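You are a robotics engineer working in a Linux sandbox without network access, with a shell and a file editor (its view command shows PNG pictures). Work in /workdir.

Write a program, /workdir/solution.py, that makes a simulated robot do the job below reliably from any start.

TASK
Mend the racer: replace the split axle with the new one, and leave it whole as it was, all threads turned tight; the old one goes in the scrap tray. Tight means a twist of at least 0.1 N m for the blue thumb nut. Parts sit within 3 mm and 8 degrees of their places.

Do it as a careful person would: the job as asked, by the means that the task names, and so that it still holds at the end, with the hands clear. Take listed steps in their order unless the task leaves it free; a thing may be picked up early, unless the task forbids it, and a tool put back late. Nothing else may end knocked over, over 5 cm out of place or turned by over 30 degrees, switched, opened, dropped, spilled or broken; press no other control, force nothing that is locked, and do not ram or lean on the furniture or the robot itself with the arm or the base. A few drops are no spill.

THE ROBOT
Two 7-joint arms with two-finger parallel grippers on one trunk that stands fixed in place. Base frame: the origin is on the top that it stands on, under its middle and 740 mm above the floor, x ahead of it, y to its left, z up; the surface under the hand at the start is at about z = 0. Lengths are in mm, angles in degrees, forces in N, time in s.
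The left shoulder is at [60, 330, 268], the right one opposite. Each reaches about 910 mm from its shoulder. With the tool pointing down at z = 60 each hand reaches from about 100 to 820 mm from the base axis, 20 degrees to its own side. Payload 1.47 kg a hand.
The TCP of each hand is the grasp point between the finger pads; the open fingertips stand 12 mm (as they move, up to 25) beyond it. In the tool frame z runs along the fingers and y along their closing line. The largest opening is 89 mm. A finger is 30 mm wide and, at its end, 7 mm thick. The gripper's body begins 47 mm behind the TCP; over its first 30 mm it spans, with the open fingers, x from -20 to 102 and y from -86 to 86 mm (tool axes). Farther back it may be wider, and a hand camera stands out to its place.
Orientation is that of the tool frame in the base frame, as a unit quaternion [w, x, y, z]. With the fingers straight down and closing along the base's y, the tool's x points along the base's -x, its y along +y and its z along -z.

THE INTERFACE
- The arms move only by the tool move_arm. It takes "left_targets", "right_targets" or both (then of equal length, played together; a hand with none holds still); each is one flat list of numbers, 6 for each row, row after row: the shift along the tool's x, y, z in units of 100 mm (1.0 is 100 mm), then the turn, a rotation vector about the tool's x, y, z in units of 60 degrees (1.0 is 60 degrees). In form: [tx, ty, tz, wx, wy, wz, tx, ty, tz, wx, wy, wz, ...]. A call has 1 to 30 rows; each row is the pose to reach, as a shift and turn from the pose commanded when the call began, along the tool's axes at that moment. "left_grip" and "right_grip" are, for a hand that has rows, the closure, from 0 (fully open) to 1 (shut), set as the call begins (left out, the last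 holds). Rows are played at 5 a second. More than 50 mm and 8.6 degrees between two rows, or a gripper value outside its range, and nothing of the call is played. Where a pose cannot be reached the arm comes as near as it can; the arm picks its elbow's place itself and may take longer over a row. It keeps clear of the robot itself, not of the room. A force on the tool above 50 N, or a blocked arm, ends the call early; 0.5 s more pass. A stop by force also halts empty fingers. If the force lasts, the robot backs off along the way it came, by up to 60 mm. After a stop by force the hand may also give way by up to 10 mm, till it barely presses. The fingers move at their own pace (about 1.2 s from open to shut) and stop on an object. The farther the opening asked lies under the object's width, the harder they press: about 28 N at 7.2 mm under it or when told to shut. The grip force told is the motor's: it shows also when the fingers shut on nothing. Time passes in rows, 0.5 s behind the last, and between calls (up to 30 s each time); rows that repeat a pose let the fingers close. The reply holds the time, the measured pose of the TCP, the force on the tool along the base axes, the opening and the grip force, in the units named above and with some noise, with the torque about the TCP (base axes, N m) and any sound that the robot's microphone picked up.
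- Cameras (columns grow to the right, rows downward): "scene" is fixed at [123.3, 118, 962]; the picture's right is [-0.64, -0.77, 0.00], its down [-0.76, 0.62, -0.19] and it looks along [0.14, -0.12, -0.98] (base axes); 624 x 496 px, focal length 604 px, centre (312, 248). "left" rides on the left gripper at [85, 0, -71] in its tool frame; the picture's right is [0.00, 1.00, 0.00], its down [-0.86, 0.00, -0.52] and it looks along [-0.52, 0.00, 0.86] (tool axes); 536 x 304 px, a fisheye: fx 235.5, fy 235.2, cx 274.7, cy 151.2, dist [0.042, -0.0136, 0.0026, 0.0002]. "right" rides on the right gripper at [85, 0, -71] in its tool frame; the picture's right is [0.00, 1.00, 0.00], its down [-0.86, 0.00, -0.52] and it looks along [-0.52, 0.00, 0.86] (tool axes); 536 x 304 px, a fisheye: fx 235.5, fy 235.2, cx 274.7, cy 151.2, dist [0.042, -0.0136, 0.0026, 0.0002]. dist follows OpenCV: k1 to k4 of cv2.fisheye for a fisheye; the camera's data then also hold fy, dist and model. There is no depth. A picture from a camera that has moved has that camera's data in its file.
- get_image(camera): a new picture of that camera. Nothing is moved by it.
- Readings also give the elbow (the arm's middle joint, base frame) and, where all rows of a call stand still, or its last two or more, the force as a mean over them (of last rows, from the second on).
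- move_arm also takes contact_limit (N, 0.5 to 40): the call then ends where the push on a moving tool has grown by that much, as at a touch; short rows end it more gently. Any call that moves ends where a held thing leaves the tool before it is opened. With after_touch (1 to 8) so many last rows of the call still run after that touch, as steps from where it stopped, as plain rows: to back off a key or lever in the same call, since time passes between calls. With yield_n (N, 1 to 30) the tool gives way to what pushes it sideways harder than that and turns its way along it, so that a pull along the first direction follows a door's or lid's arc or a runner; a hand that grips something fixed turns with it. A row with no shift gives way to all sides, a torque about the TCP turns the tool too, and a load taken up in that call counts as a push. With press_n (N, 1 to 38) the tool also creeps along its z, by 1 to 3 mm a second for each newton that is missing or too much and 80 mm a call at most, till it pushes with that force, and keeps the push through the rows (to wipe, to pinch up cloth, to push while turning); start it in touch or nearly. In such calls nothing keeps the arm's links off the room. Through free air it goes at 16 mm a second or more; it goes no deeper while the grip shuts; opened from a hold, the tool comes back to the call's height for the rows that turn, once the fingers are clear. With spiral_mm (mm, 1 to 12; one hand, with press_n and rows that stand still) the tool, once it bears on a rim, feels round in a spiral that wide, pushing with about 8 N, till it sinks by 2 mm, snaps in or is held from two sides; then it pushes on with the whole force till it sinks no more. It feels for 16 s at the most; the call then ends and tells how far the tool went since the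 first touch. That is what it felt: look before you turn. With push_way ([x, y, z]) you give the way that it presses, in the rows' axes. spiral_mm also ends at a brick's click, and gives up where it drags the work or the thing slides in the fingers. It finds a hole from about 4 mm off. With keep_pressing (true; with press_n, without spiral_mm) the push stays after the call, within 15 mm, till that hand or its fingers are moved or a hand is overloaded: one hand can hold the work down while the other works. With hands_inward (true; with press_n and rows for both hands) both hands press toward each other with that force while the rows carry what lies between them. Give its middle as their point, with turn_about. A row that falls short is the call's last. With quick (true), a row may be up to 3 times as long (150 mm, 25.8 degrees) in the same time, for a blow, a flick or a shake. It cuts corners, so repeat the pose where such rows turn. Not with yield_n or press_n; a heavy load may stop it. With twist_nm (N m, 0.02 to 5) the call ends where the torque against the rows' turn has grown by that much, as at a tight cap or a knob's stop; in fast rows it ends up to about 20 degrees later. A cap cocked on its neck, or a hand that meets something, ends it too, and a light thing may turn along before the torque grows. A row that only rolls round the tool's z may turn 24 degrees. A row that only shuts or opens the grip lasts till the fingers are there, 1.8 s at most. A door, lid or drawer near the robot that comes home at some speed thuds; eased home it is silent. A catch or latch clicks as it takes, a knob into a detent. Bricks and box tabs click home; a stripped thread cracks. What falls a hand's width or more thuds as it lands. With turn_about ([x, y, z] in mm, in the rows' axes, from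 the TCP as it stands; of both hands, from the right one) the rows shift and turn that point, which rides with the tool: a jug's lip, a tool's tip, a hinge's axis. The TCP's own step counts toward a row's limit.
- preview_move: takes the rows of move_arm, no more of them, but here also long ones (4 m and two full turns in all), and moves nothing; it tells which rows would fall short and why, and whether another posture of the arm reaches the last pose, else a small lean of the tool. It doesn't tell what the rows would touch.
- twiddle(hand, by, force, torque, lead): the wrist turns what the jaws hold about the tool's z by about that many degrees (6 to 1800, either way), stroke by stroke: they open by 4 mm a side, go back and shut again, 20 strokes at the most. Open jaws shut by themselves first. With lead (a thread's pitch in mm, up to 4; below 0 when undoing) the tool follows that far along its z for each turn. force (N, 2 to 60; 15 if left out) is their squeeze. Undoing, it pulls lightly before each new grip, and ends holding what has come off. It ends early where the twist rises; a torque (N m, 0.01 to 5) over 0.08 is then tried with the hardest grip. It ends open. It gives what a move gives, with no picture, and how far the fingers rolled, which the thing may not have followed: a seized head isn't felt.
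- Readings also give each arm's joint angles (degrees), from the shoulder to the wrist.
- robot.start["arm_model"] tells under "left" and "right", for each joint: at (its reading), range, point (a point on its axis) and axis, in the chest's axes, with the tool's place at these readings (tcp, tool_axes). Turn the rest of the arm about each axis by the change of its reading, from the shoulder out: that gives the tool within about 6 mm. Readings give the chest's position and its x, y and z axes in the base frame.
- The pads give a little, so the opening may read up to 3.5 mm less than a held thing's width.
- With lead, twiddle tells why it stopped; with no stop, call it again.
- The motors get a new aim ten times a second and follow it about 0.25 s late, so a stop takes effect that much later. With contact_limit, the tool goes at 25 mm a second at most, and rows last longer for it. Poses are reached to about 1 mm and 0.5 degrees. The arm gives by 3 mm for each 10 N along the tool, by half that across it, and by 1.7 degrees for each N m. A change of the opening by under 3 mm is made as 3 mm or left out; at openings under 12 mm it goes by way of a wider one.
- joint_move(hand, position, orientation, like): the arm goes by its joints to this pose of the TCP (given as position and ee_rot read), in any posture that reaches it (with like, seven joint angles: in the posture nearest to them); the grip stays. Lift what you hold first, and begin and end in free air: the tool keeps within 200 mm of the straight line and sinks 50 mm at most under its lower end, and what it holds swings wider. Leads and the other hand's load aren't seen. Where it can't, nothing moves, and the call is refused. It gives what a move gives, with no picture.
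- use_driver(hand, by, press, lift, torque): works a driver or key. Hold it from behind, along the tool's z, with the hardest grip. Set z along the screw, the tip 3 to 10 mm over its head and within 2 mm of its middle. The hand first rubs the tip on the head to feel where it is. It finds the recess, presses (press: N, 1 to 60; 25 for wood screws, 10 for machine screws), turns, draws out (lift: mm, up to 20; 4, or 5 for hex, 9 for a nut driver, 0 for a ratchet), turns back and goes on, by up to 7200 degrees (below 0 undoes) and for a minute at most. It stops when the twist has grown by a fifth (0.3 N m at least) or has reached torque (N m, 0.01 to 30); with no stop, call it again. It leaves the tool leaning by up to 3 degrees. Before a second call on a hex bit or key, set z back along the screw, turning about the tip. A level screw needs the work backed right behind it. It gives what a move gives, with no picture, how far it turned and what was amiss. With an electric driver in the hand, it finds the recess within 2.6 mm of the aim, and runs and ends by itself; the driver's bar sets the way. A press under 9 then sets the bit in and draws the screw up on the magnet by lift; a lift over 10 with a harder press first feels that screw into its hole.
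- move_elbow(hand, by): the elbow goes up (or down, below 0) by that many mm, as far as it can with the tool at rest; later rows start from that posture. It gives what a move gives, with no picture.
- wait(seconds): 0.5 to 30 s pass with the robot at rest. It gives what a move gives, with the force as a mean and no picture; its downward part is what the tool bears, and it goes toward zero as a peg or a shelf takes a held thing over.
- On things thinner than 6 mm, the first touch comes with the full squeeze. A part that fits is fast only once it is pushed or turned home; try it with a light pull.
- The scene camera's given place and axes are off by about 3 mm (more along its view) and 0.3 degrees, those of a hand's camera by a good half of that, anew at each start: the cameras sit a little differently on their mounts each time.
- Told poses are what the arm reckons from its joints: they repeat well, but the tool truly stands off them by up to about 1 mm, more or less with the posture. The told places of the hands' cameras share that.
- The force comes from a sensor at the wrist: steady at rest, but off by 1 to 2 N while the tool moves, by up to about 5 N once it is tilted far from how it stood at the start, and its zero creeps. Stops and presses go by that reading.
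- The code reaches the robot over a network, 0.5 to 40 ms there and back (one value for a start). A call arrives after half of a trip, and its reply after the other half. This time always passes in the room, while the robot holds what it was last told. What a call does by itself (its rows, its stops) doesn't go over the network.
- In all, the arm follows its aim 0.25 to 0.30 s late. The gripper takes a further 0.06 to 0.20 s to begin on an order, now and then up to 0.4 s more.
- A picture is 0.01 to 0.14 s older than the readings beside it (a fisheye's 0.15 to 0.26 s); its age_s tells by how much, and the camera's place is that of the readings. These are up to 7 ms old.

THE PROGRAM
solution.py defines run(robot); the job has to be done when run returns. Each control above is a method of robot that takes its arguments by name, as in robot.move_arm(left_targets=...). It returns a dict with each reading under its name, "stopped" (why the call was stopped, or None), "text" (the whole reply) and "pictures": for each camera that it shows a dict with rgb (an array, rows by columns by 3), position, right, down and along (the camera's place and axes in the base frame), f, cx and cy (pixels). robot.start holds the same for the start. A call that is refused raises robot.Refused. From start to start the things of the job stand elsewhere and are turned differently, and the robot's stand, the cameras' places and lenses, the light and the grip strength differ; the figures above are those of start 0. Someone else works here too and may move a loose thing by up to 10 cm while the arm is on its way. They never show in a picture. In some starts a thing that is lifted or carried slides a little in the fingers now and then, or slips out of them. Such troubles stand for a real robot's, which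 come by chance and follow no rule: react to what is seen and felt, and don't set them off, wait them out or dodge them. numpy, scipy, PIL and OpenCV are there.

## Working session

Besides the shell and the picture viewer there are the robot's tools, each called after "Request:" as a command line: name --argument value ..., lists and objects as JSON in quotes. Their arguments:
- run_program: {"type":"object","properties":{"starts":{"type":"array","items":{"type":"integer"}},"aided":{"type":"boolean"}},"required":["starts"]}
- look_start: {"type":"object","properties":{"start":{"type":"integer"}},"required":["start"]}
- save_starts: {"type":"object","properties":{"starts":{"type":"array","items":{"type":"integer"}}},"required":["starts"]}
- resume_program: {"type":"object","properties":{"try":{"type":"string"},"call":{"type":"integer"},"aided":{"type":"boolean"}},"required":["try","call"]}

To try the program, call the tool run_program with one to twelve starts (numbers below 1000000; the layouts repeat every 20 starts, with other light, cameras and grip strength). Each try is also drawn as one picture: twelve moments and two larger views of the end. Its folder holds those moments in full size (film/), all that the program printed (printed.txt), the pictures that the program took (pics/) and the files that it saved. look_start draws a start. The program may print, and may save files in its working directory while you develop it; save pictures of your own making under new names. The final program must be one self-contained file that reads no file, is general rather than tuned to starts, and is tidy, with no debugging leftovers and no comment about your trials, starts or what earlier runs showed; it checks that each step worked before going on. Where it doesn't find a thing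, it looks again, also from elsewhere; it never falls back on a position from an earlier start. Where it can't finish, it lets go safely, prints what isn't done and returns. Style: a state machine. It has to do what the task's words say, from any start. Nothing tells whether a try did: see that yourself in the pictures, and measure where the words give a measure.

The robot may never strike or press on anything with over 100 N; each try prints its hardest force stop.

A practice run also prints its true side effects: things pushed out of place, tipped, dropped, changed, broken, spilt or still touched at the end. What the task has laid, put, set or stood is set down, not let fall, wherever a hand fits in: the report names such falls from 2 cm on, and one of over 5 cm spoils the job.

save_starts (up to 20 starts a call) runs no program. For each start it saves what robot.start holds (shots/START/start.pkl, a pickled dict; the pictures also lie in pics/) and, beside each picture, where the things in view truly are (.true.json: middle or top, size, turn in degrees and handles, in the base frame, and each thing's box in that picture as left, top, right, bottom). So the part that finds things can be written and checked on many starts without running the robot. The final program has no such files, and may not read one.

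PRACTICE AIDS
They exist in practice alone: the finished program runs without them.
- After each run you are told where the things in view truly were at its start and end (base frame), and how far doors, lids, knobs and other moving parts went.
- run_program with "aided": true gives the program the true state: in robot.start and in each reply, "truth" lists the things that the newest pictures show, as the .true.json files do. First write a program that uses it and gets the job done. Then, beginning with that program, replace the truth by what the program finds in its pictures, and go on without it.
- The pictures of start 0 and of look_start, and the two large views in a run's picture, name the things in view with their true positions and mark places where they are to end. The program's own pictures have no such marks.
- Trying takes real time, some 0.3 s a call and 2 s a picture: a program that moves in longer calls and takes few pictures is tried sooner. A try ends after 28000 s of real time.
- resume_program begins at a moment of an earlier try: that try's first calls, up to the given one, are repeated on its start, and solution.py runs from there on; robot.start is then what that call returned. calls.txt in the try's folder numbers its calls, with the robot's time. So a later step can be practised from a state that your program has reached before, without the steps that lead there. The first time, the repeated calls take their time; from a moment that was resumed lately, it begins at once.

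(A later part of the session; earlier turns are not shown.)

View /workdir/dev/m.png

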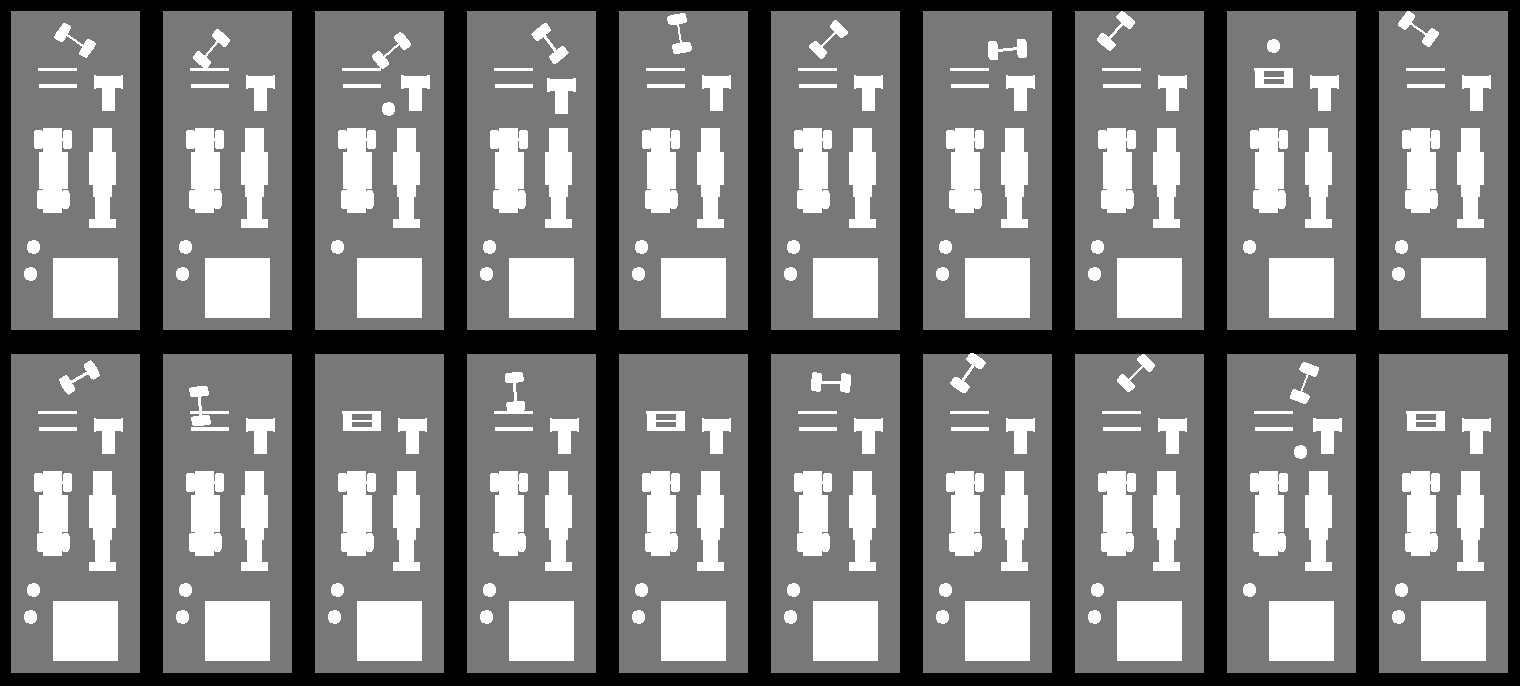

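```bash
cd /workdir && ls && cat build.sh && cat dev/hook.py && wc -l src/*.py
```

```text
__pycache__
build.sh
dev
pics
runs
shots
solution.py
src
src_014
src_020
start0
#!/bin/bash
# build.sh [dev]
cd /workdir
cat src/[a-z]_*.py > solution.py
if [ "$1" = dev ]; then
  echo; echo "STATES = $(python - <<'P'
import re
s=open('/workdir/src/g_job.py').read(); s=s[s.index('# ---- states'):]
print(re.findall(r'\n    def (\w+)\(self\):', s))
P
)" >> solution.py; cat dev/hook.py >> solution.py
fi
python -m py_compile solution.py && wc -l solution.py


# ===== dev hook =====
import pickle, traceback, builtins
_LOG = open('log.txt', 'w')
def _log(*a): _LOG.write(' '.join(str(x) for x in a) + '\n'); _LOG.flush()
_G = dict(t=0, state='', n=0, truth=None, calls=0)
def print(*a):
    _log('PRINT', *a)
    if a[0].startswith(('Not', 'The')): builtins.print(_G['t'], str(a)[:60])
def _six(T): return np.round(np.r_[T[:3, 3], turn_of(T)], 1).tolist()
class _Robot:
    def __init__(self, robot): self._r = robot; self.start = robot.start; self.Refused = robot.Refused
    def __getattr__(self, name):
        def call(**kw):
            r = getattr(self._r, name)(**kw); _G['calls'] += 1
            if name == 'preview_move': _log('    preview', len(kw.get('right_targets', [])) // 6, r['text'][:200].replace('\n', ' '))
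            if 'truth' in r and name == 'get_image': _G['truth'] = r['truth']
            if 'right_position' in r:
                _G['t'] = r['time_s']
                rows = kw.get('right_targets', [])
                o = {k: (round(v, 2) if isinstance(v, float) else v) for k, v in kw.items() if not k.endswith('targets')}
                extra = [l[:150] for l in r['text'].split('\n') if not l.startswith(('left', 'right_', 'time_s', 'chest', 'stops so', 'right joints allow'))]
                last = np.round(np.array(rows[-6:]) * (100, 100, 100, 60, 60, 60), 1).tolist() if rows else ''
                _log(f"  #{_G['calls']} {r['time_s']} {name[:5]} {len(rows)//6} {last} {o or ''} -> {r['right_position']} F{r.get('right_mean force', r['right_ft_force'])} Mz {r['right_moment'][2]} o{r['right_opening']} J{np.round(r['right_joint angles']).astype(int).tolist()}", extra or '')
            return r
        return call
_Shot = Shot.__init__
def _shot(self, picture, camera, fingers=()):
    _Shot(self, picture, camera, fingers)
    job = _G['job']; self.n = _G['n']; _G['n'] += 1
    if SAVE: pickle.dump(dict(pic=picture, camera=camera, fingers=list(fingers), tool=job.arm.tool, opening=job.arm.opening, truth=_G['truth'], state=_G['state'], t=_G['t'], in_hand=job.in_hand,
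        part=job.part and job.part.name, things={p.name: (p.pose, getattr(p, 'place', None)) for p in job.parts + [job.racer, job.tray]}), open(f's{self.n:03d}.pkl', 'wb'))
    T = [f"{t['name'].split()[-1] if 'axle' not in t['name'] else t['name'].split()[0]}{tuple(int(v) for v in t['centre'])}y{t['yaw']:.0f}t{t['tilt']}" for t in (_G['truth'] or []) if 'centre' in t and any(k in t['name'] for k in ('nut', 'wing', 'body', 'axle', 'chassis', 'tray', 'board'))]
    _log(f"  #{_G['calls']} SHOT {self.n}", *T)
Shot.__init__ = _shot
_fit = fit
def fit(shots, shape, guess, *a, **k):
    T, ag, M = _fit(shots, shape, guess, *a, **k)
    names = ['axle' if 'axle' in p.name else 'nut' if 'nut' in p.name else p.name for p in _G['job'].parts + [_G['job'].racer, _G['job'].tray] if p.shape is shape] or ['held']
    if not _G.get('quiet'): _log('    fit', names[0], [s.n for s in shots], 'at', _six(T), 'moved', _six(inverse(guess) @ T), f'agree {ag:.2f}', _six(M) if k.get('calibrate') else '')
    return T, ag, M
def _wrap(name):
    f = getattr(Job, name)
    def g(self):
        _G['state'] = name; _log('STATE', name, self.part and self.part.name, self.goal, _G['t'], '#', _G['calls'])
        if name in KEEP: pickle.dump(_dump(self), open(f"job{_G['calls']}.pkl", 'wb'))
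        return f(self)
    g.__name__ = name; setattr(Job, name, g)
def _dump(job):
    return dict(mount=job.mount, things={p.name: (p.pose, getattr(p, 'place', None)) for p in job.parts + [job.racer, job.tray]}, spots={p.name: T for p, T in job.spots.items()},
                loose=[p.name for p in job.loose_nuts], wide=[])
DROP = 0.25; SEED = 1; FLIP = 1.0
SAVE = True; KEEP = ('inspect',)
for _n in STATES: _wrap(_n)
_hunt = hunt
def hunt(shots, part, *a):
    _G['quiet'] = True; T, ag = _hunt(shots, part, *a); _G['quiet'] = False
    key = 'nut' if 'nut' in part.name else part.name; c = apply(T, middle(part.shape))
    tr = sorted([t for t in (_G['truth'] or []) if key in t['name'] and 'centre' in t], key=lambda t: np.linalg.norm(c - t['centre']))[:1]
    _log('    HUNT', part.name, [s.n for s in shots], c.round(1).tolist(), f'h{heading(T):.0f} t{tilt(T):.0f} agree {ag:.2f}', 'true', [(t['centre'], t['yaw'], t['tilt']) for t in tr])
    return T, ag
_easiest = Job.easiest
def _e(self, options, others):
    b = _easiest(self, options, others); T = b[0]
    if _G['state'] != 'x': _log('    EASY', T[:3, 3].round().tolist(), f'lean {180 - tilt(T):.0f} z{T[:3, 2].round(2).tolist()} w{b[1].width} room {clearance(placed(T, hand_shape(b[1].open)), others):.1f} wrist {self.arm.wrist_at(T):.0f}')
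    return b
Job.easiest = _e
_find = Job.find
def _f(self, thing):
    _find(self, thing)
    if _G['state'] == 'grasp' and thing in self.nuts and self.goal == 'racer' and thing.place == 'board' and _G['rnd'].random() < FLIP * (not _G.get('flipped') and not any('nut' in k[0] for k, v in _G['drops'].items() if v)):
        _G['flipped'] = True; self.upside_down.add(thing); _log('DROP FLIP', thing.name)
Job.find = _f
_play = Arm.play
def _p(self, rows, rest=0, opening=None, **o):
    job = _G['job']; rnd = _G['rnd']
    if opening is not None and job.hold is not None and opening == job.hold.shut: _G['drop'] = None
    if job.in_hand is not None and job.part.place is None and _G['state'] in ('lay_aside', 'scrap', 'seat') and not o and opening is None:
        if _G.get('drop') is None:
            n = _G['drops'][job.part.name, job.goal]
            _G['drop'] = _G['t'] + rnd.uniform(0.3, 5.0) if rnd.random() < DROP * (n < 1) else 1e9
        k = max(int((_G['drop'] - _G['t']) / 0.2), 0)
        if k < len(rows):
            _G['drop'] = 1e9; _G['drops'][job.part.name, job.goal] += 1
            P = [np.eye(4)] + [pose(r[:3], r[3:]) for r in rows]
            if k: _play(self, rows[:k])
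            _log('DROP', job.part.name, job.goal, (self.tool[:3, 3] - job.racer.pose[:3, 3]).round().tolist())
            _play(self, [(*T[:3, 3], *turn_of(T)) for T in (inverse(P[k]) @ Q for Q in P[k + 1:k + 4])], 1, min(job.hold.width + 8, OPEN))
            _play(self, [np.zeros(6)], 0, job.hold.shut)
            return False
    return _play(self, rows, rest, opening, **o)
Arm.play = _p
def run(robot):
    _G['rnd'] = np.random.default_rng(int(robot.start['pictures']['right']['rgb'].sum()) + SEED); _G['drops'] = Counter()
    job = _G['job'] = Job(_Robot(robot))
    try: job.run()
    except Exception: builtins.print(traceback.format_exc()[-1500:]); _log(traceback.format_exc())
   82 src/a_head.py
   96 src/b_solids.py
  154 src/c_parts.py
  204 src/d_vision.py
  151 src/e_search.py
  155 src/f_arm.py
  694 src/g_job.py
 1536 total
```

```bash
cd /workdir && cat src/g_job.py
```

```text
# ------------------------------------------------------------------------------------------------ the job

HOVER = 115.0       # TCP height for a close look
ALOFT = 210.0       # for a look round a place
LOOKOUT = 300.0     # for a wide look
WRIST = 135.0       # a stroke turns the last joint between minus and plus this
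THREAD = 7.0        # how far above its home a nut leaves the thread
TIGHT = 0.15        # N m, well over the twist asked for
OUTREACH = 430.0    # how far ahead the hand may go to look before it knows where the kit stands
ATTEMPTS = 14       # at each move of a part
LOOKOUTS = ((-200, 180), (-400, 90), (0, 180), (-200, 0), (200, 180))   # y and heading of the wide looks
IN_HAND = (1, 0.3, 3, 0.3, 4, 0.3)      # spreads of a held part's slide; the pads leave it three ways to go
ON_RACER = (2, 2, 4, 2, 2, 2)           # spreads of a part about its home
ODDMENTS = [('hidden', box((-1000, 1000), (-1000, 1000), (0, 36)))]     # what may lie about unseen
PECKS = [(0, 0)] + [(radius * np.cos(angle), radius * np.sin(angle))    # where to feel for a part's place
                    for radius, count in ((1.4, 6), (2.8, 10)) for angle in np.arange(count) * 2 * np.pi / count]


def righting(in_hand, share=1.0):
    """The way down in the tool frame that sets a held part most nearly upright, as far as the hand can lean."""
    x, y, z = -in_hand[:3, 2]
    pitch = np.clip(np.arctan2(-x, z), *np.radians((-25, 82))) * share * min(np.hypot(x, z) / 0.5, 1)
    roll = np.clip(np.arcsin(np.clip(y, -1, 1)), *np.radians((-40, 40))) * share
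    return np.array([-np.sin(pitch) * np.cos(roll), np.sin(roll), np.cos(pitch) * np.cos(roll)])


def drawn_back(tool):
    """The tool's pose drawn back along the fingers; the more it leans, the more room it leaves a part to tip over."""
    return tool @ pose((0, 0, -30 - (180 - tilt(tool))))


def overhang(hand, points, down):
    """How much lower than the part the hand reaches with this way down; all in the tool frame."""
    return max(0, (hand @ down).max() - (points @ down).max())


def awkwardness(in_hand, down, fall):
    """The cost of letting a part go askew and from a height; from 60 degrees on it may not tip into lying flat."""
    askew = np.degrees(np.arccos(np.clip(-down @ in_hand[:3, 2], -1, 1)))
    return 3 * askew + 6 * np.clip(askew - 60, 0, 35) + 3 * fall


class Job:
    """The state machine. Each state is a method that returns the next one; Trouble leads to recover."""

    def __init__(self, robot):
        self.robot = robot
        self.arm, self.idle_arm = Arm(robot, 'right'), Arm(robot, 'left')
        self.mount = inverse(self.arm.tool) @ told_camera(robot.start['pictures']['right'])
        self.nuts = [make_nut('front nut', (34, 0, 63)), make_nut('rear nut', (-44, 0, 68))]
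        self.covers = self.nuts + [make_wing(), make_body()]        # in the order in which they come off
        self.old_axle, self.new_axle = make_axle('split axle', squeeze=10), make_axle('new axle', squeeze=6.5)
        self.new_axle.place = 'board'
        self.parts = self.covers + [self.old_axle, self.new_axle]
        self.racer, self.tray = Thing('racer', []), Thing('scrap tray', TRAY, period=180)
        self.overview = None            # the picture in which the racer was found
        self.spots = {}                 # where the parts are laid aside
        self.loose_nuts = set()
        self.upside_down = set()        # nuts found out by touch, as their two faces look alike
        self.part = self.goal = None    # the move at hand: to 'board', 'tray' or 'racer'
        self.hold = None                # how the part is held
        self.in_hand = None             # its pose in the tool frame
        self.first_seen = None          # that pose as last fitted to a picture, with the fit's bias
        self.unloaded = 0.0             # the force reading with nothing hanging on the hand
        self.failed_grips = []          # the tool's poses tried in vain since a part was last lifted
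        self.followed = []              # the sightings gone after since the last move was chosen
        self.attempts = Counter()       # at each move
        self.troubles = 0               # since the last move was chosen

    def run(self):
        state = self.make_room
        while state:
            try:
                state = state()
            except (Trouble, self.robot.Refused, np.linalg.LinAlgError) as trouble:
                print(f'{state.__name__}: {trouble}')
                self.troubles += 1
                state = None if state == self.give_up else self.recover if self.troubles < 5 else self.give_up

    # ---- what is where

    def place_racer(self, T):
        """Note the racer's pose, and with it its present shape and the poses of the parts on it."""
        mounted = [part for part in self.parts if part.place == 'racer']
        self.racer.shape = CHASSIS + [solid for part in mounted for solid in placed(part.home, part.shape)]
        self.racer.pose = T
        for part in mounted:
            part.pose = None if T is None else T @ part.home

    def solids_but(self, thing):
        """All that is known to be on the table, other than the thing."""
        held = self.part if self.in_hand is not None else None
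        parts = [part for part in self.parts if thing is not self.racer or part.place != 'racer']
        solids = [solid for other in parts + [self.tray] if other not in (thing, held) for solid in other.solids()]
        if thing is not self.racer and self.racer.pose is not None:
            solids += placed(self.racer.pose, CHASSIS + CRADLE)
        return solids

    def obstacles(self, thing=None):
        """What the hand has to keep clear of, other than the thing."""
        return self.solids_but(thing) + ([] if self.racer.pose is None else placed(self.racer.pose, BACKDROP))

    def is_in_range(self, T):
        """Whether the hand may go to the place."""
        if T[0, 3] < 70 or not 100 < np.linalg.norm(T[:2, 3] - self.arm.shoulder) < 720:
            return False
        if self.racer.pose is None:
            return T[0, 3] < OUTREACH
        T = inverse(self.racer.pose) @ T
        return T[0, 3] > -520 and clearance(placed(T, NUT), BACKDROP) > 1

    def load(self):
        """The held part's solids in the tool frame."""
        return [] if self.in_hand is None else [('hidden', solid) for _, solid in placed(self.in_hand, self.part.shape)]

    def is_home(self, part):
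        """Whether the part sits in its place; a nut may stand anywhere on its stud."""
        home = self.racer.pose @ part.home
        if part in self.nuts:
            home = shifted(home, (0, 0, np.clip(part.pose[2, 3] - home[2, 3], 0, THREAD)))
        return part.is_near(part.pose, home, 2.5, 10 if part in self.nuts else 4)

    def height_on_stud(self, nut):
        return nut.pose[2, 3] - nut.home[2, 3]

    def free_spots(self, part, count):
        """The nearest places on the board with room for the part, and for the hand beside the whole racer."""
        racer, taken = self.racer.pose, self.solids_but(part)
        for cover in self.covers:
            taken += placed(racer @ cover.home, cover.shape)
            if cover is not part and cover in self.spots and self.old_axle.place == 'racer':
                taken += placed(self.spots[cover], cover.shape)
        plan = Plan(None, racer[:3, 3], 400, BOARD, 3.0)
        bare = plan.cover(plan.cover(plan.blank(), placed(racer, BOARD_TOP), 1), taken, 0)
        room = cv2.distanceTransform(bare, cv2.DIST_L2, 5) * plan.step
        places = plan.place(*np.indices(bare.shape))[::2, ::2]
        border = plan.size // 2 - int(part.radius / plan.step) - 1
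        options = []
        for turn in (0, 90):
            lying = part.lying(racer) @ flat(0, 0, 0, turn)
            footprint = plan.cover(plan.blank(), placed(lying, part.shape), 1)[border:-border, border:-border]
            margins = cv2.erode(room, footprint)[::2, ::2]
            for (x, y, _), margin in zip(places[margins > 8], margins[margins > 8]):
                spot = flat(x, y, part.rest, heading(lying))
                options.append((apart(spot, part.pose) - 20 * min(margin, 32) + 3 * turn, spot))
        hand, spots = placed(part.holds[0].tool, hand_shape(part.holds[0].open)), []
        taken += placed(racer, BACKDROP)
        for _, spot in sorted(options, key=lambda option: option[0]):
            if len(spots) == count or np.linalg.norm(spot[:2, 3] - self.arm.shoulder) < 230:
                continue
            if all(apart(spot, other) > 50 for other in spots) and clearance(placed(spot, hand), taken) > 3:
                spots.append(spot)
        if not spots:
            raise Trouble(f'there is no room for the {part.name}')
        return spots

    # ---- seeing

    def look(self, in_the_way=()):
        arm, picture = self.arm, self.robot.get_image(camera='right')['pictures']['right']
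        return Shot(picture, arm.tool @ self.mount, placed(arm.tool, [*finger_shape(arm.opening), *in_the_way]))

    def look_from(self, view):
        """Take a picture from the pose, or from as near to it as the arm and the things on the table allow."""
        hand = placed(view, hand_shape(OPEN) + self.load())
        view = shifted(view, UP * max(0, rise_over(hand, self.obstacles() + ODDMENTS)))
        outward = np.r_[view[:2, 3] - self.arm.shoulder, 0]
        while self.arm.cramp(view):
            view = shifted(view, 5 * outward / np.linalg.norm(outward))
        self.travel(view, rest=2, opening=OPEN if self.in_hand is None else None)
        return self.look(self.load())

    def look_at_scene(self):
        picture = self.robot.get_image(camera='scene')['pictures']['scene']
        return Shot(picture, told_camera(picture))

    def wide_looks(self):
        """Pictures of the table from one place after another."""
        yield self.overview if self.overview and not self.part else self.look_at_scene()
        for y, yaw in LOOKOUTS:
            yield self.look_from(upright(330, y, LOOKOUT, yaw))
            yield self.look_at_scene()

    def sightings(self, thing):
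        """Poses at which the thing may be: where it last was, then what the wide looks turn up."""
        if thing.pose is not None:
            yield thing.pose
        for sure in (1.15, 0.8):
            for shot in self.wide_looks():
                for score, T in search(shot, thing, (300, -80), 560, self.solids_but(thing), self.is_in_range):
                    if score > sure and sum(thing is other and apart(T, U) < 20 for other, U in self.followed) < 2:
                        self.followed.append((thing, T))
                        yield T

    def glance(self, thing, T):
        """Measure a thing that lies flat near the pose from right above; tells whether it is there."""
        is_part, others = thing in self.parts, self.solids_but(thing)
        for _ in range(3):
            view = self.best_grip(thing, T)[0] if is_part else upright(*T[:3, 3], 180)
            shots = [self.look_from(upright(*T[:2, 3], HOVER, heading(view)))]
            nearby = [U for _, U in search(shots[0], thing, T[:3, 3], 50, others, self.is_in_range)]
            guesses = [T, T @ flat(0, 0, 0, 90), *nearby]
            fits = [fit(shots, thing.shape, guess, thing.spread(PLANAR), others) for guess in guesses]
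            seen, agreement, _ = max(fits, key=lambda item: item[1])
            afloat = fit(shots, thing.shape, seen, thing.spread(AFLOAT), others, reaches=(5, 3, 2))[0]
            if agreement < (0.7 if is_part else 0.5) or is_part and abs(afloat[2, 3] - seen[2, 3]) > 3.5:
                return False
            if apart(seen, T) < 8:
                thing.pose = seen
                return True
            T = seen
        return False

    def locate(self, part, T):
        """Measure a part that lies anyhow from three sides, first from high up; tells whether it is near the pose."""
        top = UP if part.pose is None else UP + part.pose[:3, 2]
        for height, half, least in ((ALOFT, 140, 0.35), (HOVER, 30 + part.radius / 2, 0.5)):
            centre = apply(T, middle(part.shape))
            view = upright(*centre[:2], height, 0)
            side = np.sign(self.arm.joints[6])
            rolls = [side * wrist - self.arm.wrist_at(view) for wrist in (110, 0, -110)]
            shots = [self.look_from(view @ flat(0, 0, 0, roll)) for roll in rolls]
            T, agreement = hunt(shots, part, centre, half, self.solids_but(part))
            if agreement < least:
                return False
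            part.pose = T
        if part.axis is not None:
            part.pose = spun(T @ pose(turn=(180 * (T[:3, 2] @ top < 0), 0, 0)), part.axis, UP)
        if part.is_near(part.pose, part.lying(part.pose), 3, 20):
            T, as_flat, _ = fit(shots, part.shape, part.lying(part.pose), part.spread(PLANAR), self.solids_but(part))
            if as_flat > agreement - 0.05:
                part.pose = T
        return True

    def find(self, thing):
        """Have a close look at a loose thing, and search for it if it isn't where it was."""
        last = thing.pose
        if thing is self.tray or last is None:
            found = any(self.glance(thing, T) for T in self.sightings(thing))
        elif thing.place and self.glance(thing, last):
            return
        else:
            found = any(self.locate(thing, T) for T in self.sightings(thing))
            if found and self.is_home(thing):
                thing.place = 'racer'
            elif not thing.is_near(thing.pose, last, 15, 8):
                thing.place = None
        if not found:
            raise Trouble(f'the {thing.name} is nowhere to be seen')

    def see_in_hand(self, guess):
        """The held part's pose in the tool frame in a new picture, and how many pixels that is off the guess."""
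        part, shot, guess = self.part, self.look(), self.arm.tool @ guess
        squashed = placed(np.diag([1, min(self.arm.opening / self.hold.width, 1), 1, 1]), part.shape)
        fits = [fit([shot], squashed, guess, part.spread(IN_HAND), self.solids_but(part), reaches=reaches)
                for reaches in ((4, 3, 2), (14, 8, 5, 3, 2))]
        T, agreement, _ = fits[int(fits[1][1] > fits[0][1] + 0.03)]
        if agreement < 0.35 or not self.arm.has(self.hold):
            raise Trouble(f'the {part.name} is not in the fingers as it should be')
        before, after = (shot.pixels(apply(guessed, corners(part.shape))) for guessed in (guess, T))
        return inverse(self.arm.tool) @ T, np.linalg.norm(after - before, axis=1).mean()

    def follow_slide(self):
        """Take up whatever the held part has slid since it was last seen."""
        seen, pixels = self.see_in_hand(self.first_seen)
        if pixels > 1.3:
            self.in_hand = self.in_hand @ inverse(self.first_seen) @ seen
            self.first_seen = seen

    # ---- choosing how to take and to lay a part

    def easiest(self, options, others):
< truncated lines 273-380 >
...))
        return done

    def regrip(self, wrist):
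        """Let go of the nut, turn the wrist back and take it again."""
        arm, nut = self.arm, self.part
        arm.fingers(self.hold.width + 9)
        arm.roll(wrist - arm.joints[6], arm.tool[2, 3] - (nut.pose @ self.hold.tool)[2, 3], rest=1)
        self.unloaded = arm.force[2]
        arm.fingers(self.hold.shut)
        self.in_hand = inverse(self.hold.tool)
        if not arm.has(self.hold):
            raise Trouble(f'the {nut.name} is no longer between the fingers')

    def tighten(self):
        """Turn the nut on in small steps; tells whether it got tight, or still runs free."""
        twists = []
        while len(twists) < 8 or max(twists[-8:]) > 0.05:
            if len(twists) > 40:
                raise Trouble(f'the {self.part.name} does not get tight')
            if self.arm.joints[6] > WRIST + 15:
                self.regrip(0)
            self.turn_nut(4, rest=2)
            twists.append(self.arm.twist)
            if sum(twist >= TIGHT for twist in twists) == 2 or twists[-1] > 1.4 * TIGHT:
                return True
        return False

    def let_go(self):
        """Open the fingers and draw the hand back along them."""
        arm = self.arm
        self.part.pose = arm.tool @ self.in_hand
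        self.in_hand = None
        arm.fingers(min(self.hold.width + 11, OPEN))
        arm.go(drawn_back(arm.tool), step=15)

    def put_down(self, tool):
        """Bring the hand over the pose and lower it till the held part bears there; then let go."""
        arm, part = self.arm, self.part
        self.travel(shifted(tool, UP * 25))
        clear = arm.move(shifted(tool, UP * 7), step=4, contact_limit=4)
        touched = not clear or not arm.move(shifted(tool, UP * -12), step=1, contact_limit=3)
        too_early = arm.tool[2, 3] > tool[2, 3] + 15 and self.troubles < 2
        if not arm.has(self.hold) or not touched or too_early:
            raise Trouble(f'the {part.name} did not come to rest where it should')
        self.let_go()

    def set_down(self, spots, place):
        """Lay the held part on one of the spots, and note whether it should now lie flat there."""
        arm, part = self.arm, self.part
        tool, spot = self.best_lay(spots)
        self.spots[part] = spot
        self.put_down(tool)
        if part.is_near(part.pose, spot, 20, 10):
            part.pose, part.place = at_height(part.lying(part.pose), spot[2, 3]), place
        else:
            part.pose = spot
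            arm.go(at_height(arm.tool, ALOFT))

    # ---- states

    def make_room(self):
        """Park the left arm, and bring the right one into its working posture."""
        for arm in (self.idle_arm, self.arm):
            arm.go(at_height(arm.tool, max(arm.tool[2, 3], 360)), opening=OPEN)
        self.idle_arm.move(upright(300, 480, 360, 180))
        self.arm.move(upright(330, -330, 380, 180))
        self.arm.straighten()
        return self.find_racer

    def find_racer(self):
        """Find the racer, and from four sides measure both its place and the camera's on the hand."""
        self.place_racer(None)
        for T in self.sightings(self.racer):
            shot = self.look_from(upright(*apply(T, (0, -40, 0))[:2], 220, heading(T) + 90))
            T, agreement, _ = fit([shot], self.racer.shape, T, others=self.solids_but(self.racer))
            if agreement < 0.5:
                continue
            self.place_racer(T)
            views = ((-5, 90), (-25, 0), (-5, -90), (15, -160))
            shots = [self.look_from(T @ upright(x, 0, HOVER, yaw)) for x, yaw in views] + [shot]
            T, agreement, change = fit(shots, self.racer.shape, T, others=self.solids_but(self.racer), calibrate=True)
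            if agreement > 0.5:
                self.mount = self.mount @ change
                self.place_racer(T)
                self.overview = shot
                return self.inspect if self.part else self.survey
            self.place_racer(None)
        raise Trouble('the racer is nowhere to be seen')

    def survey(self):
        """Find the tray and the new axle, and choose where to lay the parts, the largest first."""
        self.find(self.tray)
        self.find(self.new_axle)
        for part in reversed(self.covers):
            self.spots[part] = self.free_spots(part, 1)[0]
        return self.inspect

    def inspect(self):
        """Measure the racer anew, and see that each part on it is in its place."""
        T = self.racer.pose
        self.place_racer(T)
        shots = [self.look_from(T @ upright(x, 0, HOVER, yaw)) for x, yaw in ((-5, 90), (-40, 0))]
        T, agreement, _ = fit(shots, self.racer.shape, T, others=self.solids_but(self.racer))
        if agreement < 0.3:
            self.racer.pose = None
            raise Trouble('the racer is not where it was')
        self.place_racer(T)
        strays = [solid for part in self.parts if part.place is None for solid in part.solids()]
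        for part in self.parts:
            if part.place == 'racer' and clearance(part.solids(), strays) >= 10:
                part.pose, agreement, _ = fit(shots, part.shape, part.pose, part.spread(ON_RACER),
                                              self.solids_but(part), reaches=(8, 5, 3, 2))
                if agreement < 0.55 or not self.is_home(part):
                    part.place = None
                    self.find(part)
            if part in self.nuts and (part.place != 'racer' or self.height_on_stud(part) > 2.5):
                self.loose_nuts.add(part)
        return self.choose

    def choose(self):
        """Take off all that covers the lowest missing part, clear the split axle away, and then fit that part."""
        order = [self.new_axle] + self.covers[::-1]
        missing = [part for part in order if part.place != 'racer' or part in self.loose_nuts]
        above = order[order.index(missing[0]) + 1:] if missing else []
        moves = [(part, 'board') for part in above[::-1] if part.place != 'board']
        moves += [(self.old_axle, 'tray')] * (self.old_axle.place != 'tray') + [(part, 'racer') for part in missing]
        if not moves:
            return self.finish
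        self.part, self.goal = moves[0]
        self.attempts[moves[0]] += 1
        self.troubles, self.followed = 0, []
        return self.grasp if self.attempts[moves[0]] <= ATTEMPTS else self.give_up

    def grasp(self):
        """Come down over the part, close the fingers, and see that they have it."""
        arm, part = self.arm, self.part
        if part.place == 'racer':
            self.hold = part.holds[0]
            grip = flat(*part.pose[:3, 3], heading(self.racer.pose if part.axis else part.pose)) @ self.hold.tool
            in_hand = inverse(self.hold.tool)
        else:
            self.find(part)
            if part.place == 'racer':
                return self.inspect
            choice = self.tipping_grip if part in self.upside_down and part.place == 'board' else self.best_grip
            grip, self.hold, in_hand = choice(part, part.pose)
        self.failed_grips.append(grip)
        arm.fingers(self.hold.open)
        self.travel(grip @ pose((0, 0, -32)), rest=2)
        self.unloaded = arm.force[2]
        if arm.move(grip, step=5, contact_limit=5):
            arm.settle(grip)
        elif gap(arm.tool, grip)[0] < 4:
            in_hand = pose((0, 0, (inverse(arm.tool) @ grip)[2, 3])) @ in_hand
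        else:
            raise Trouble(f'the fingers met something on their way to the {part.name}')
        arm.fingers(self.hold.shut)
        if not arm.has(self.hold):
            raise Trouble(f'the fingers missed the {part.name}')
        self.in_hand = in_hand
        if part in self.nuts and part.place == 'racer':
            return self.screw_down if self.goal == 'racer' else self.unscrew
        return self.lift

    def unscrew(self):
        """Turn the nut off, stroke by stroke, till a light pull finds it free."""
        nut = self.part
        self.loose_nuts.add(nut)
        for _ in range(16):
            self.regrip(WRIST)
            if not self.turn_nut(-WRIST - self.arm.joints[6]):
                raise Trouble(f'turning the {nut.name} was stopped')
            if self.height_on_stud(nut) > THREAD - 0.7 and self.comes_free(3):
                return self.lift
        raise Trouble(f'the {nut.name} does not come off')

    def lift(self):
        """Lift the part clear of where it sat, and see how it lies in the fingers if it is to be fitted."""
        part = self.part
        fit_next = self.goal == 'racer' and self.is_held_true() and part not in self.upside_down
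        if fit_next:
            self.first_seen, pixels = self.see_in_hand(self.in_hand)
            fit_next = pixels < 6
        if not self.comes_free(6):
            self.let_go()
            raise Trouble(f'the {part.name} sticks')
        self.failed_grips.clear()
        part.place = None
        self.place_racer(self.racer.pose)
        if self.hold is FINGERTIPS:
            return self.turn_over
        return self.seat if fit_next else self.scrap if self.goal == 'tray' else self.lay_aside

    def lay_aside(self):
        """Set the part down on a free spot of the board; after trouble, on another one."""
        spots = self.free_spots(self.part, 6)
        self.set_down(spots[self.troubles:] or spots, 'board')
        self.find(self.part)
        return self.inspect

    def turn_over(self):
        """Stand a nut that lay the wrong way up on its rim; from there it is righted like any part that lies askew."""
        nut = self.part
        leaning = pose(turn=(0, -50, 0)) @ self.hold.tool
        options = [(0, flat(*spot[:2, 3], BOARD + nut.radius + 1.5, yaw) @ leaning, self.hold)
                   for spot in self.free_spots(nut, 6) for yaw in range(0, 360, 15)]
        self.put_down(self.easiest(options, self.obstacles(nut))[0])
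        nut.pose = nut.pose @ pose(turn=(180, 0, 0))
        self.upside_down.discard(nut)
        self.arm.go(at_height(self.arm.tool, ALOFT))
        return self.inspect

    def scrap(self):
        """Set the split axle down in the tray."""
        part, tray = self.part, self.tray
        self.find(tray)
        self.set_down([flat(*tray.pose[:2, 3], part.rest + 4, heading(tray.pose))], 'tray')
        self.find(part)
        return self.check_tray

    def check_tray(self):
        """See whether the split axle lies within the tray's walls."""
        part, tray = self.part, self.tray
        self.find(tray)
        spread = np.abs(apply(inverse(tray.pose), corners(part.solids()))).max(axis=0)
        part.place = 'tray' if np.all(spread < corners(tray.shape).max(axis=0) + (2, 2, 60)) else None
        return self.inspect

    def seat(self):
        """Lower the part into its place by touch, feeling round about if it catches."""
        arm, part = self.arm, self.part
        is_nut = part in self.nuts
        homes = [self.racer.pose @ part.home @ flat(0, 0, 0, yaw) for yaw in range(0, 360, part.period or 15)]
        home = min(homes, key=lambda T: abs(arm.wrist_at(T @ inverse(self.in_hand)) + WRIST * is_nut))
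        self.travel(shifted(home @ inverse(self.in_hand), UP * (part.entry + 8)), rest=2)
        self.unloaded = arm.force[2]
        self.follow_slide()
        seated = shifted(home @ inverse(self.in_hand), UP * THREAD * is_nut)
        over = part.entry + 3 - THREAD * is_nut
        for dx, dy in PECKS:
            arm.settle(shifted(seated, (dx, dy, over)))
            arm.move(shifted(seated, (dx, dy, -5)), step=1, contact_limit=part.push)
            if not arm.has(self.hold):
                raise Trouble(f'the {part.name} left the fingers')
            if arm.tool[2, 3] < seated[2, 3] + (2 if is_nut else 6) or not self.comes_free(4):
                part.place = 'racer'
                if is_nut:
                    part.pose = shifted(home, UP * THREAD)
                    return self.take_back if arm.tool[2, 3] < seated[2, 3] - 3.5 else self.screw_down
                self.let_go()
                return self.inspect
            arm.go(at_height(arm.tool, seated[2, 3] + over), step=4)
        raise Trouble(f'the {part.name} does not go into its place')

    def screw_down(self):
        """Run the nut down till the twist rises, then tighten it."""
        arm, nut = self.arm, self.part
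        for _ in range(16):
            if arm.joints[6] > WRIST - 30:
                self.regrip(-WRIST)
            runs_free = self.turn_nut(WRIST - arm.joints[6], rate=12, twist_nm=0.07) and arm.twist < 0.07
            if not runs_free and self.tighten():
                self.loose_nuts.discard(nut)
                self.let_go()
                return self.inspect
        return self.take_back

    def take_back(self):
        """A nut that slides down its stud, or turns on it without end, is the wrong way up."""
        if not self.comes_free(3):
            raise Trouble(f'the {self.part.name} is on its thread, but does not get tight')
        self.upside_down.add(self.part)
        return self.lift

    def recover(self):
        """Lay aside what the hand still carries; else get it free, and look for a part that it lost."""
        arm, part = self.arm, self.part
        arm.read(self.robot.wait(seconds=1.0))
        if self.in_hand is not None and part.place is None:
            part.pose = arm.tool @ self.in_hand
            if arm.has(self.hold):
                arm.straighten()
                return self.scrap if self.goal == 'tray' else self.lay_aside
        self.in_hand = None
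        arm.fingers(min(arm.opening + 20, OPEN))
        arm.move(arm.tool @ pose((0, 0, -30)), step=15)
        arm.straighten()
        if self.racer.pose is None:
            return self.make_room
        if part is None:
            return self.survey
        if part.place != 'racer':
            self.find(part)
        return self.check_tray if self.goal == 'tray' and part.place != 'racer' else self.inspect

    def finish(self):
        self.arm.rise(150, step=30)
        print('The racer is whole again with its new axle and tight nuts; the split axle is in the scrap tray.')

    def give_up(self):
        """Let go safely, and tell what is left undone."""
        missing = [part for part in [self.new_axle] + self.covers if part.place != 'racer']
        undone = [f'the {part.name} is not on the racer' for part in missing]
        undone += [f'the {nut.name} is not tight' for nut in self.loose_nuts]
        undone += ['the split axle is not in the scrap tray'] * (self.old_axle.place != 'tray')
        print('Not done:', '; '.join(undone) or 'the last check of the racer')
        if self.in_hand is not None and self.arm.has(self.hold) and self.part.place is None:
            self.arm.move(at_height(self.arm.tool, 20), step=2, contact_limit=3)
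        self.arm.fingers(min(self.arm.opening + 15, OPEN))
        self.arm.move(at_height(self.arm.tool, 250))


def run(robot):
    Job(robot).run()
```

```bash
cd /workdir && sed -n 270,384p src/g_job.py
```

```text
    # ---- choosing how to take and to lay a part

    def easiest(self, options, others):
        """The best of the options (cost, tool's pose, hold, ...) once lean, reach and the hand's room are counted."""
        arm = self.arm

        def strain(tool):
            misses = sum(distance < 10 and angle < 12 for distance, angle in (gap(tool, T) for T in self.failed_grips))
            return 180 - tilt(tool) + 2 * arm.cramp(tool) + 0.1 * max(abs(arm.wrist_at(tool) + 30), 90) + 15 * misses

        options = [(cost + strain(tool), tool, *rest) for cost, tool, *rest in options]
        best, least = None, np.inf
        for cost, tool, hold, *rest in sorted(options, key=lambda option: option[0]):
            if cost < least:
                room = np.array([clearance([solid], others, 4.0) for solid in placed(tool, hand_shape(hold.open))])
                cost += 5 * (4 - room.min()) + 1000 * np.sqrt(np.sum(room < 0.1))
            if cost < least and not (arm.reaches(tool) and arm.reaches(shifted(drawn_back(tool), 30 * UP))):
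                cost += 3000
            if cost < least:
                best, least = (tool, hold, *rest), cost
        return best

    def best_grip(self, part, T):
        """The tool's pose, the hold and the part's pose in the tool frame, to take a loose part that lies at T."""
        points, options = corners(part.shape), []
        ground = min(apply(T, points)[:, 2].min(), BOARD) + 1
        last_resorts = [] if part.place else pinches(part, T)
        for hold in part.holds + part.makeshifts + last_resorts:
            hand = corners(hand_shape(hold.width))
            doubt = 30 * (hold not in part.holds) + 200 * (hold in last_resorts)
            for swing, side in product(hold.swings, (0, 180)):
                tool = T @ hold.frame @ pose(turn=(0, swing, 0)) @ flat(0, 0, 0, side) @ hold.tool
                if tilt(tool) < 125:
                    continue
                too_low = max(0, ground - apply(tool, hand)[:, 2].min())
                tool = shifted(tool, UP * too_low)
                in_hand = inverse(tool) @ T
                if part.axis == 1:
                    in_hand = spun(in_hand, 1, -UP)
                down = righting(in_hand)
                cost = awkwardness(in_hand, down, overhang(hand, apply(in_hand, points), down))
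                cost += 0.6 * np.degrees(np.arccos(down[2])) + too_low ** 2 + doubt + abs(in_hand[0, 3]) * (doubt > 30)
                options.append((cost, tool, hold, in_hand))
        return self.easiest(options, self.obstacles(part) + placed(T, part.shape))

    def tipping_grip(self, nut, T):
        """The same for a nut that is to be stood on its rim: the hand leans back, to have more of a turn ahead."""
        tools = [T @ flat(0, 0, 0, yaw) @ pose(turn=(0, 25, 0)) @ FINGERTIPS.tool for yaw in range(0, 360, 15)]
        return self.easiest([(0, tool, FINGERTIPS, inverse(tool) @ T) for tool in tools], self.obstacles(nut))

    def best_lay(self, spots):
        """The tool's pose that sets the held part on a spot, flat or else so that it tips over into lying flat."""
        part, options, others = self.part, [], self.obstacles(self.part)
        points, centre = corners(part.shape), pose(middle(part.shape))
        hand = corners(hand_shape(self.hold.width))
        floor = apply(spots[0], points)[:, 2].min()
        for (rank, spot), yaw in product(enumerate(spots), range(0, 360, 30)):
            T = spot @ centre @ flat(0, 0, 0, yaw) @ inverse(centre)
            tool = T @ inverse(self.in_hand)
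            as_planned = part.period == 0 or yaw % part.period == 0
            if not as_planned and clearance(placed(T, part.shape), others) < 10:
                continue
            for share in (1, 0.9, 0.8, 0.65, 0.5):
                down = righting(self.in_hand, share)
                tip = pose(turn=Rotation.align_vectors([-UP], [tool[:3, :3] @ down])[0].as_rotvec(degrees=True))
                pivot = pose(min(apply(T, points), key=lambda point: tip[2, :3] @ point))
                fall = overhang(hand, apply(self.in_hand, points), down)
                tipped = shifted(pivot @ tip @ inverse(pivot) @ tool, UP * (floor + fall - pivot[2, 3]))
                cost = awkwardness(self.in_hand, down, fall) + 30 * (not as_planned) + 20 * np.sqrt(rank)
                options.append((cost, tipped, self.hold, T))
        tool, _, T = self.easiest(options, others)
        return tool, T

    def is_held_true(self):
        """Whether the part can be put into the racer as it is held."""
        return self.hold in self.part.holds and tilt(self.in_hand) > (177 if self.part in self.nuts else 170)

    # ---- moving

    def travel(self, target, **options):
        """Go up, across and down to the pose, just high enough to clear what lies under the way."""
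        arm = self.arm
        load, others = hand_shape(arm.opening) + self.load(), self.obstacles() + ODDMENTS
        step = 30 if self.in_hand is None else 15
        if arm.is_contorted():
            arm.straighten()
        for _ in range(3):
            way = [at_height(arm.tool @ T, 0) for T in arm.path(target, 20, 15)]
            level = max(target[2, 3], *(rise_over(placed(T, load), others) for T in way))
            if arm.tool[2, 3] > level - 3:
                break
            arm.go(at_height(arm.tool, level), step=step)
        if target[2, 3] < level - 2:
            arm.go(at_height(target, level), step=step)
        arm.go(target, step=step, **options)

    def comes_free(self, by):
        """Lift the part a little; if the racer hangs on it, lower it again."""
        self.arm.rise(by, step=3, rest=3)
        if self.arm.force[2] > self.unloaded - 1.8:
            return True
        self.arm.rise(-by, step=3)
        return False

    def turn_nut(self, angle, **options):
        """Turn the held nut clockwise, following its thread; tells whether nothing stopped that."""
        arm, nut = self.arm, self.part
        before = arm.joints[6]
        done = arm.roll(angle, angle * PITCH / 360, **options)
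        height = self.height_on_stud(nut) - (arm.joints[6] - before) * PITCH / 360
        nut.pose = at_height(nut.pose, nut.home[2, 3] + np.clip(height, 0, THREAD))
        return done

    def regrip(self, wrist):
        """Let go of the nut, turn the wrist back and take it again."""
```

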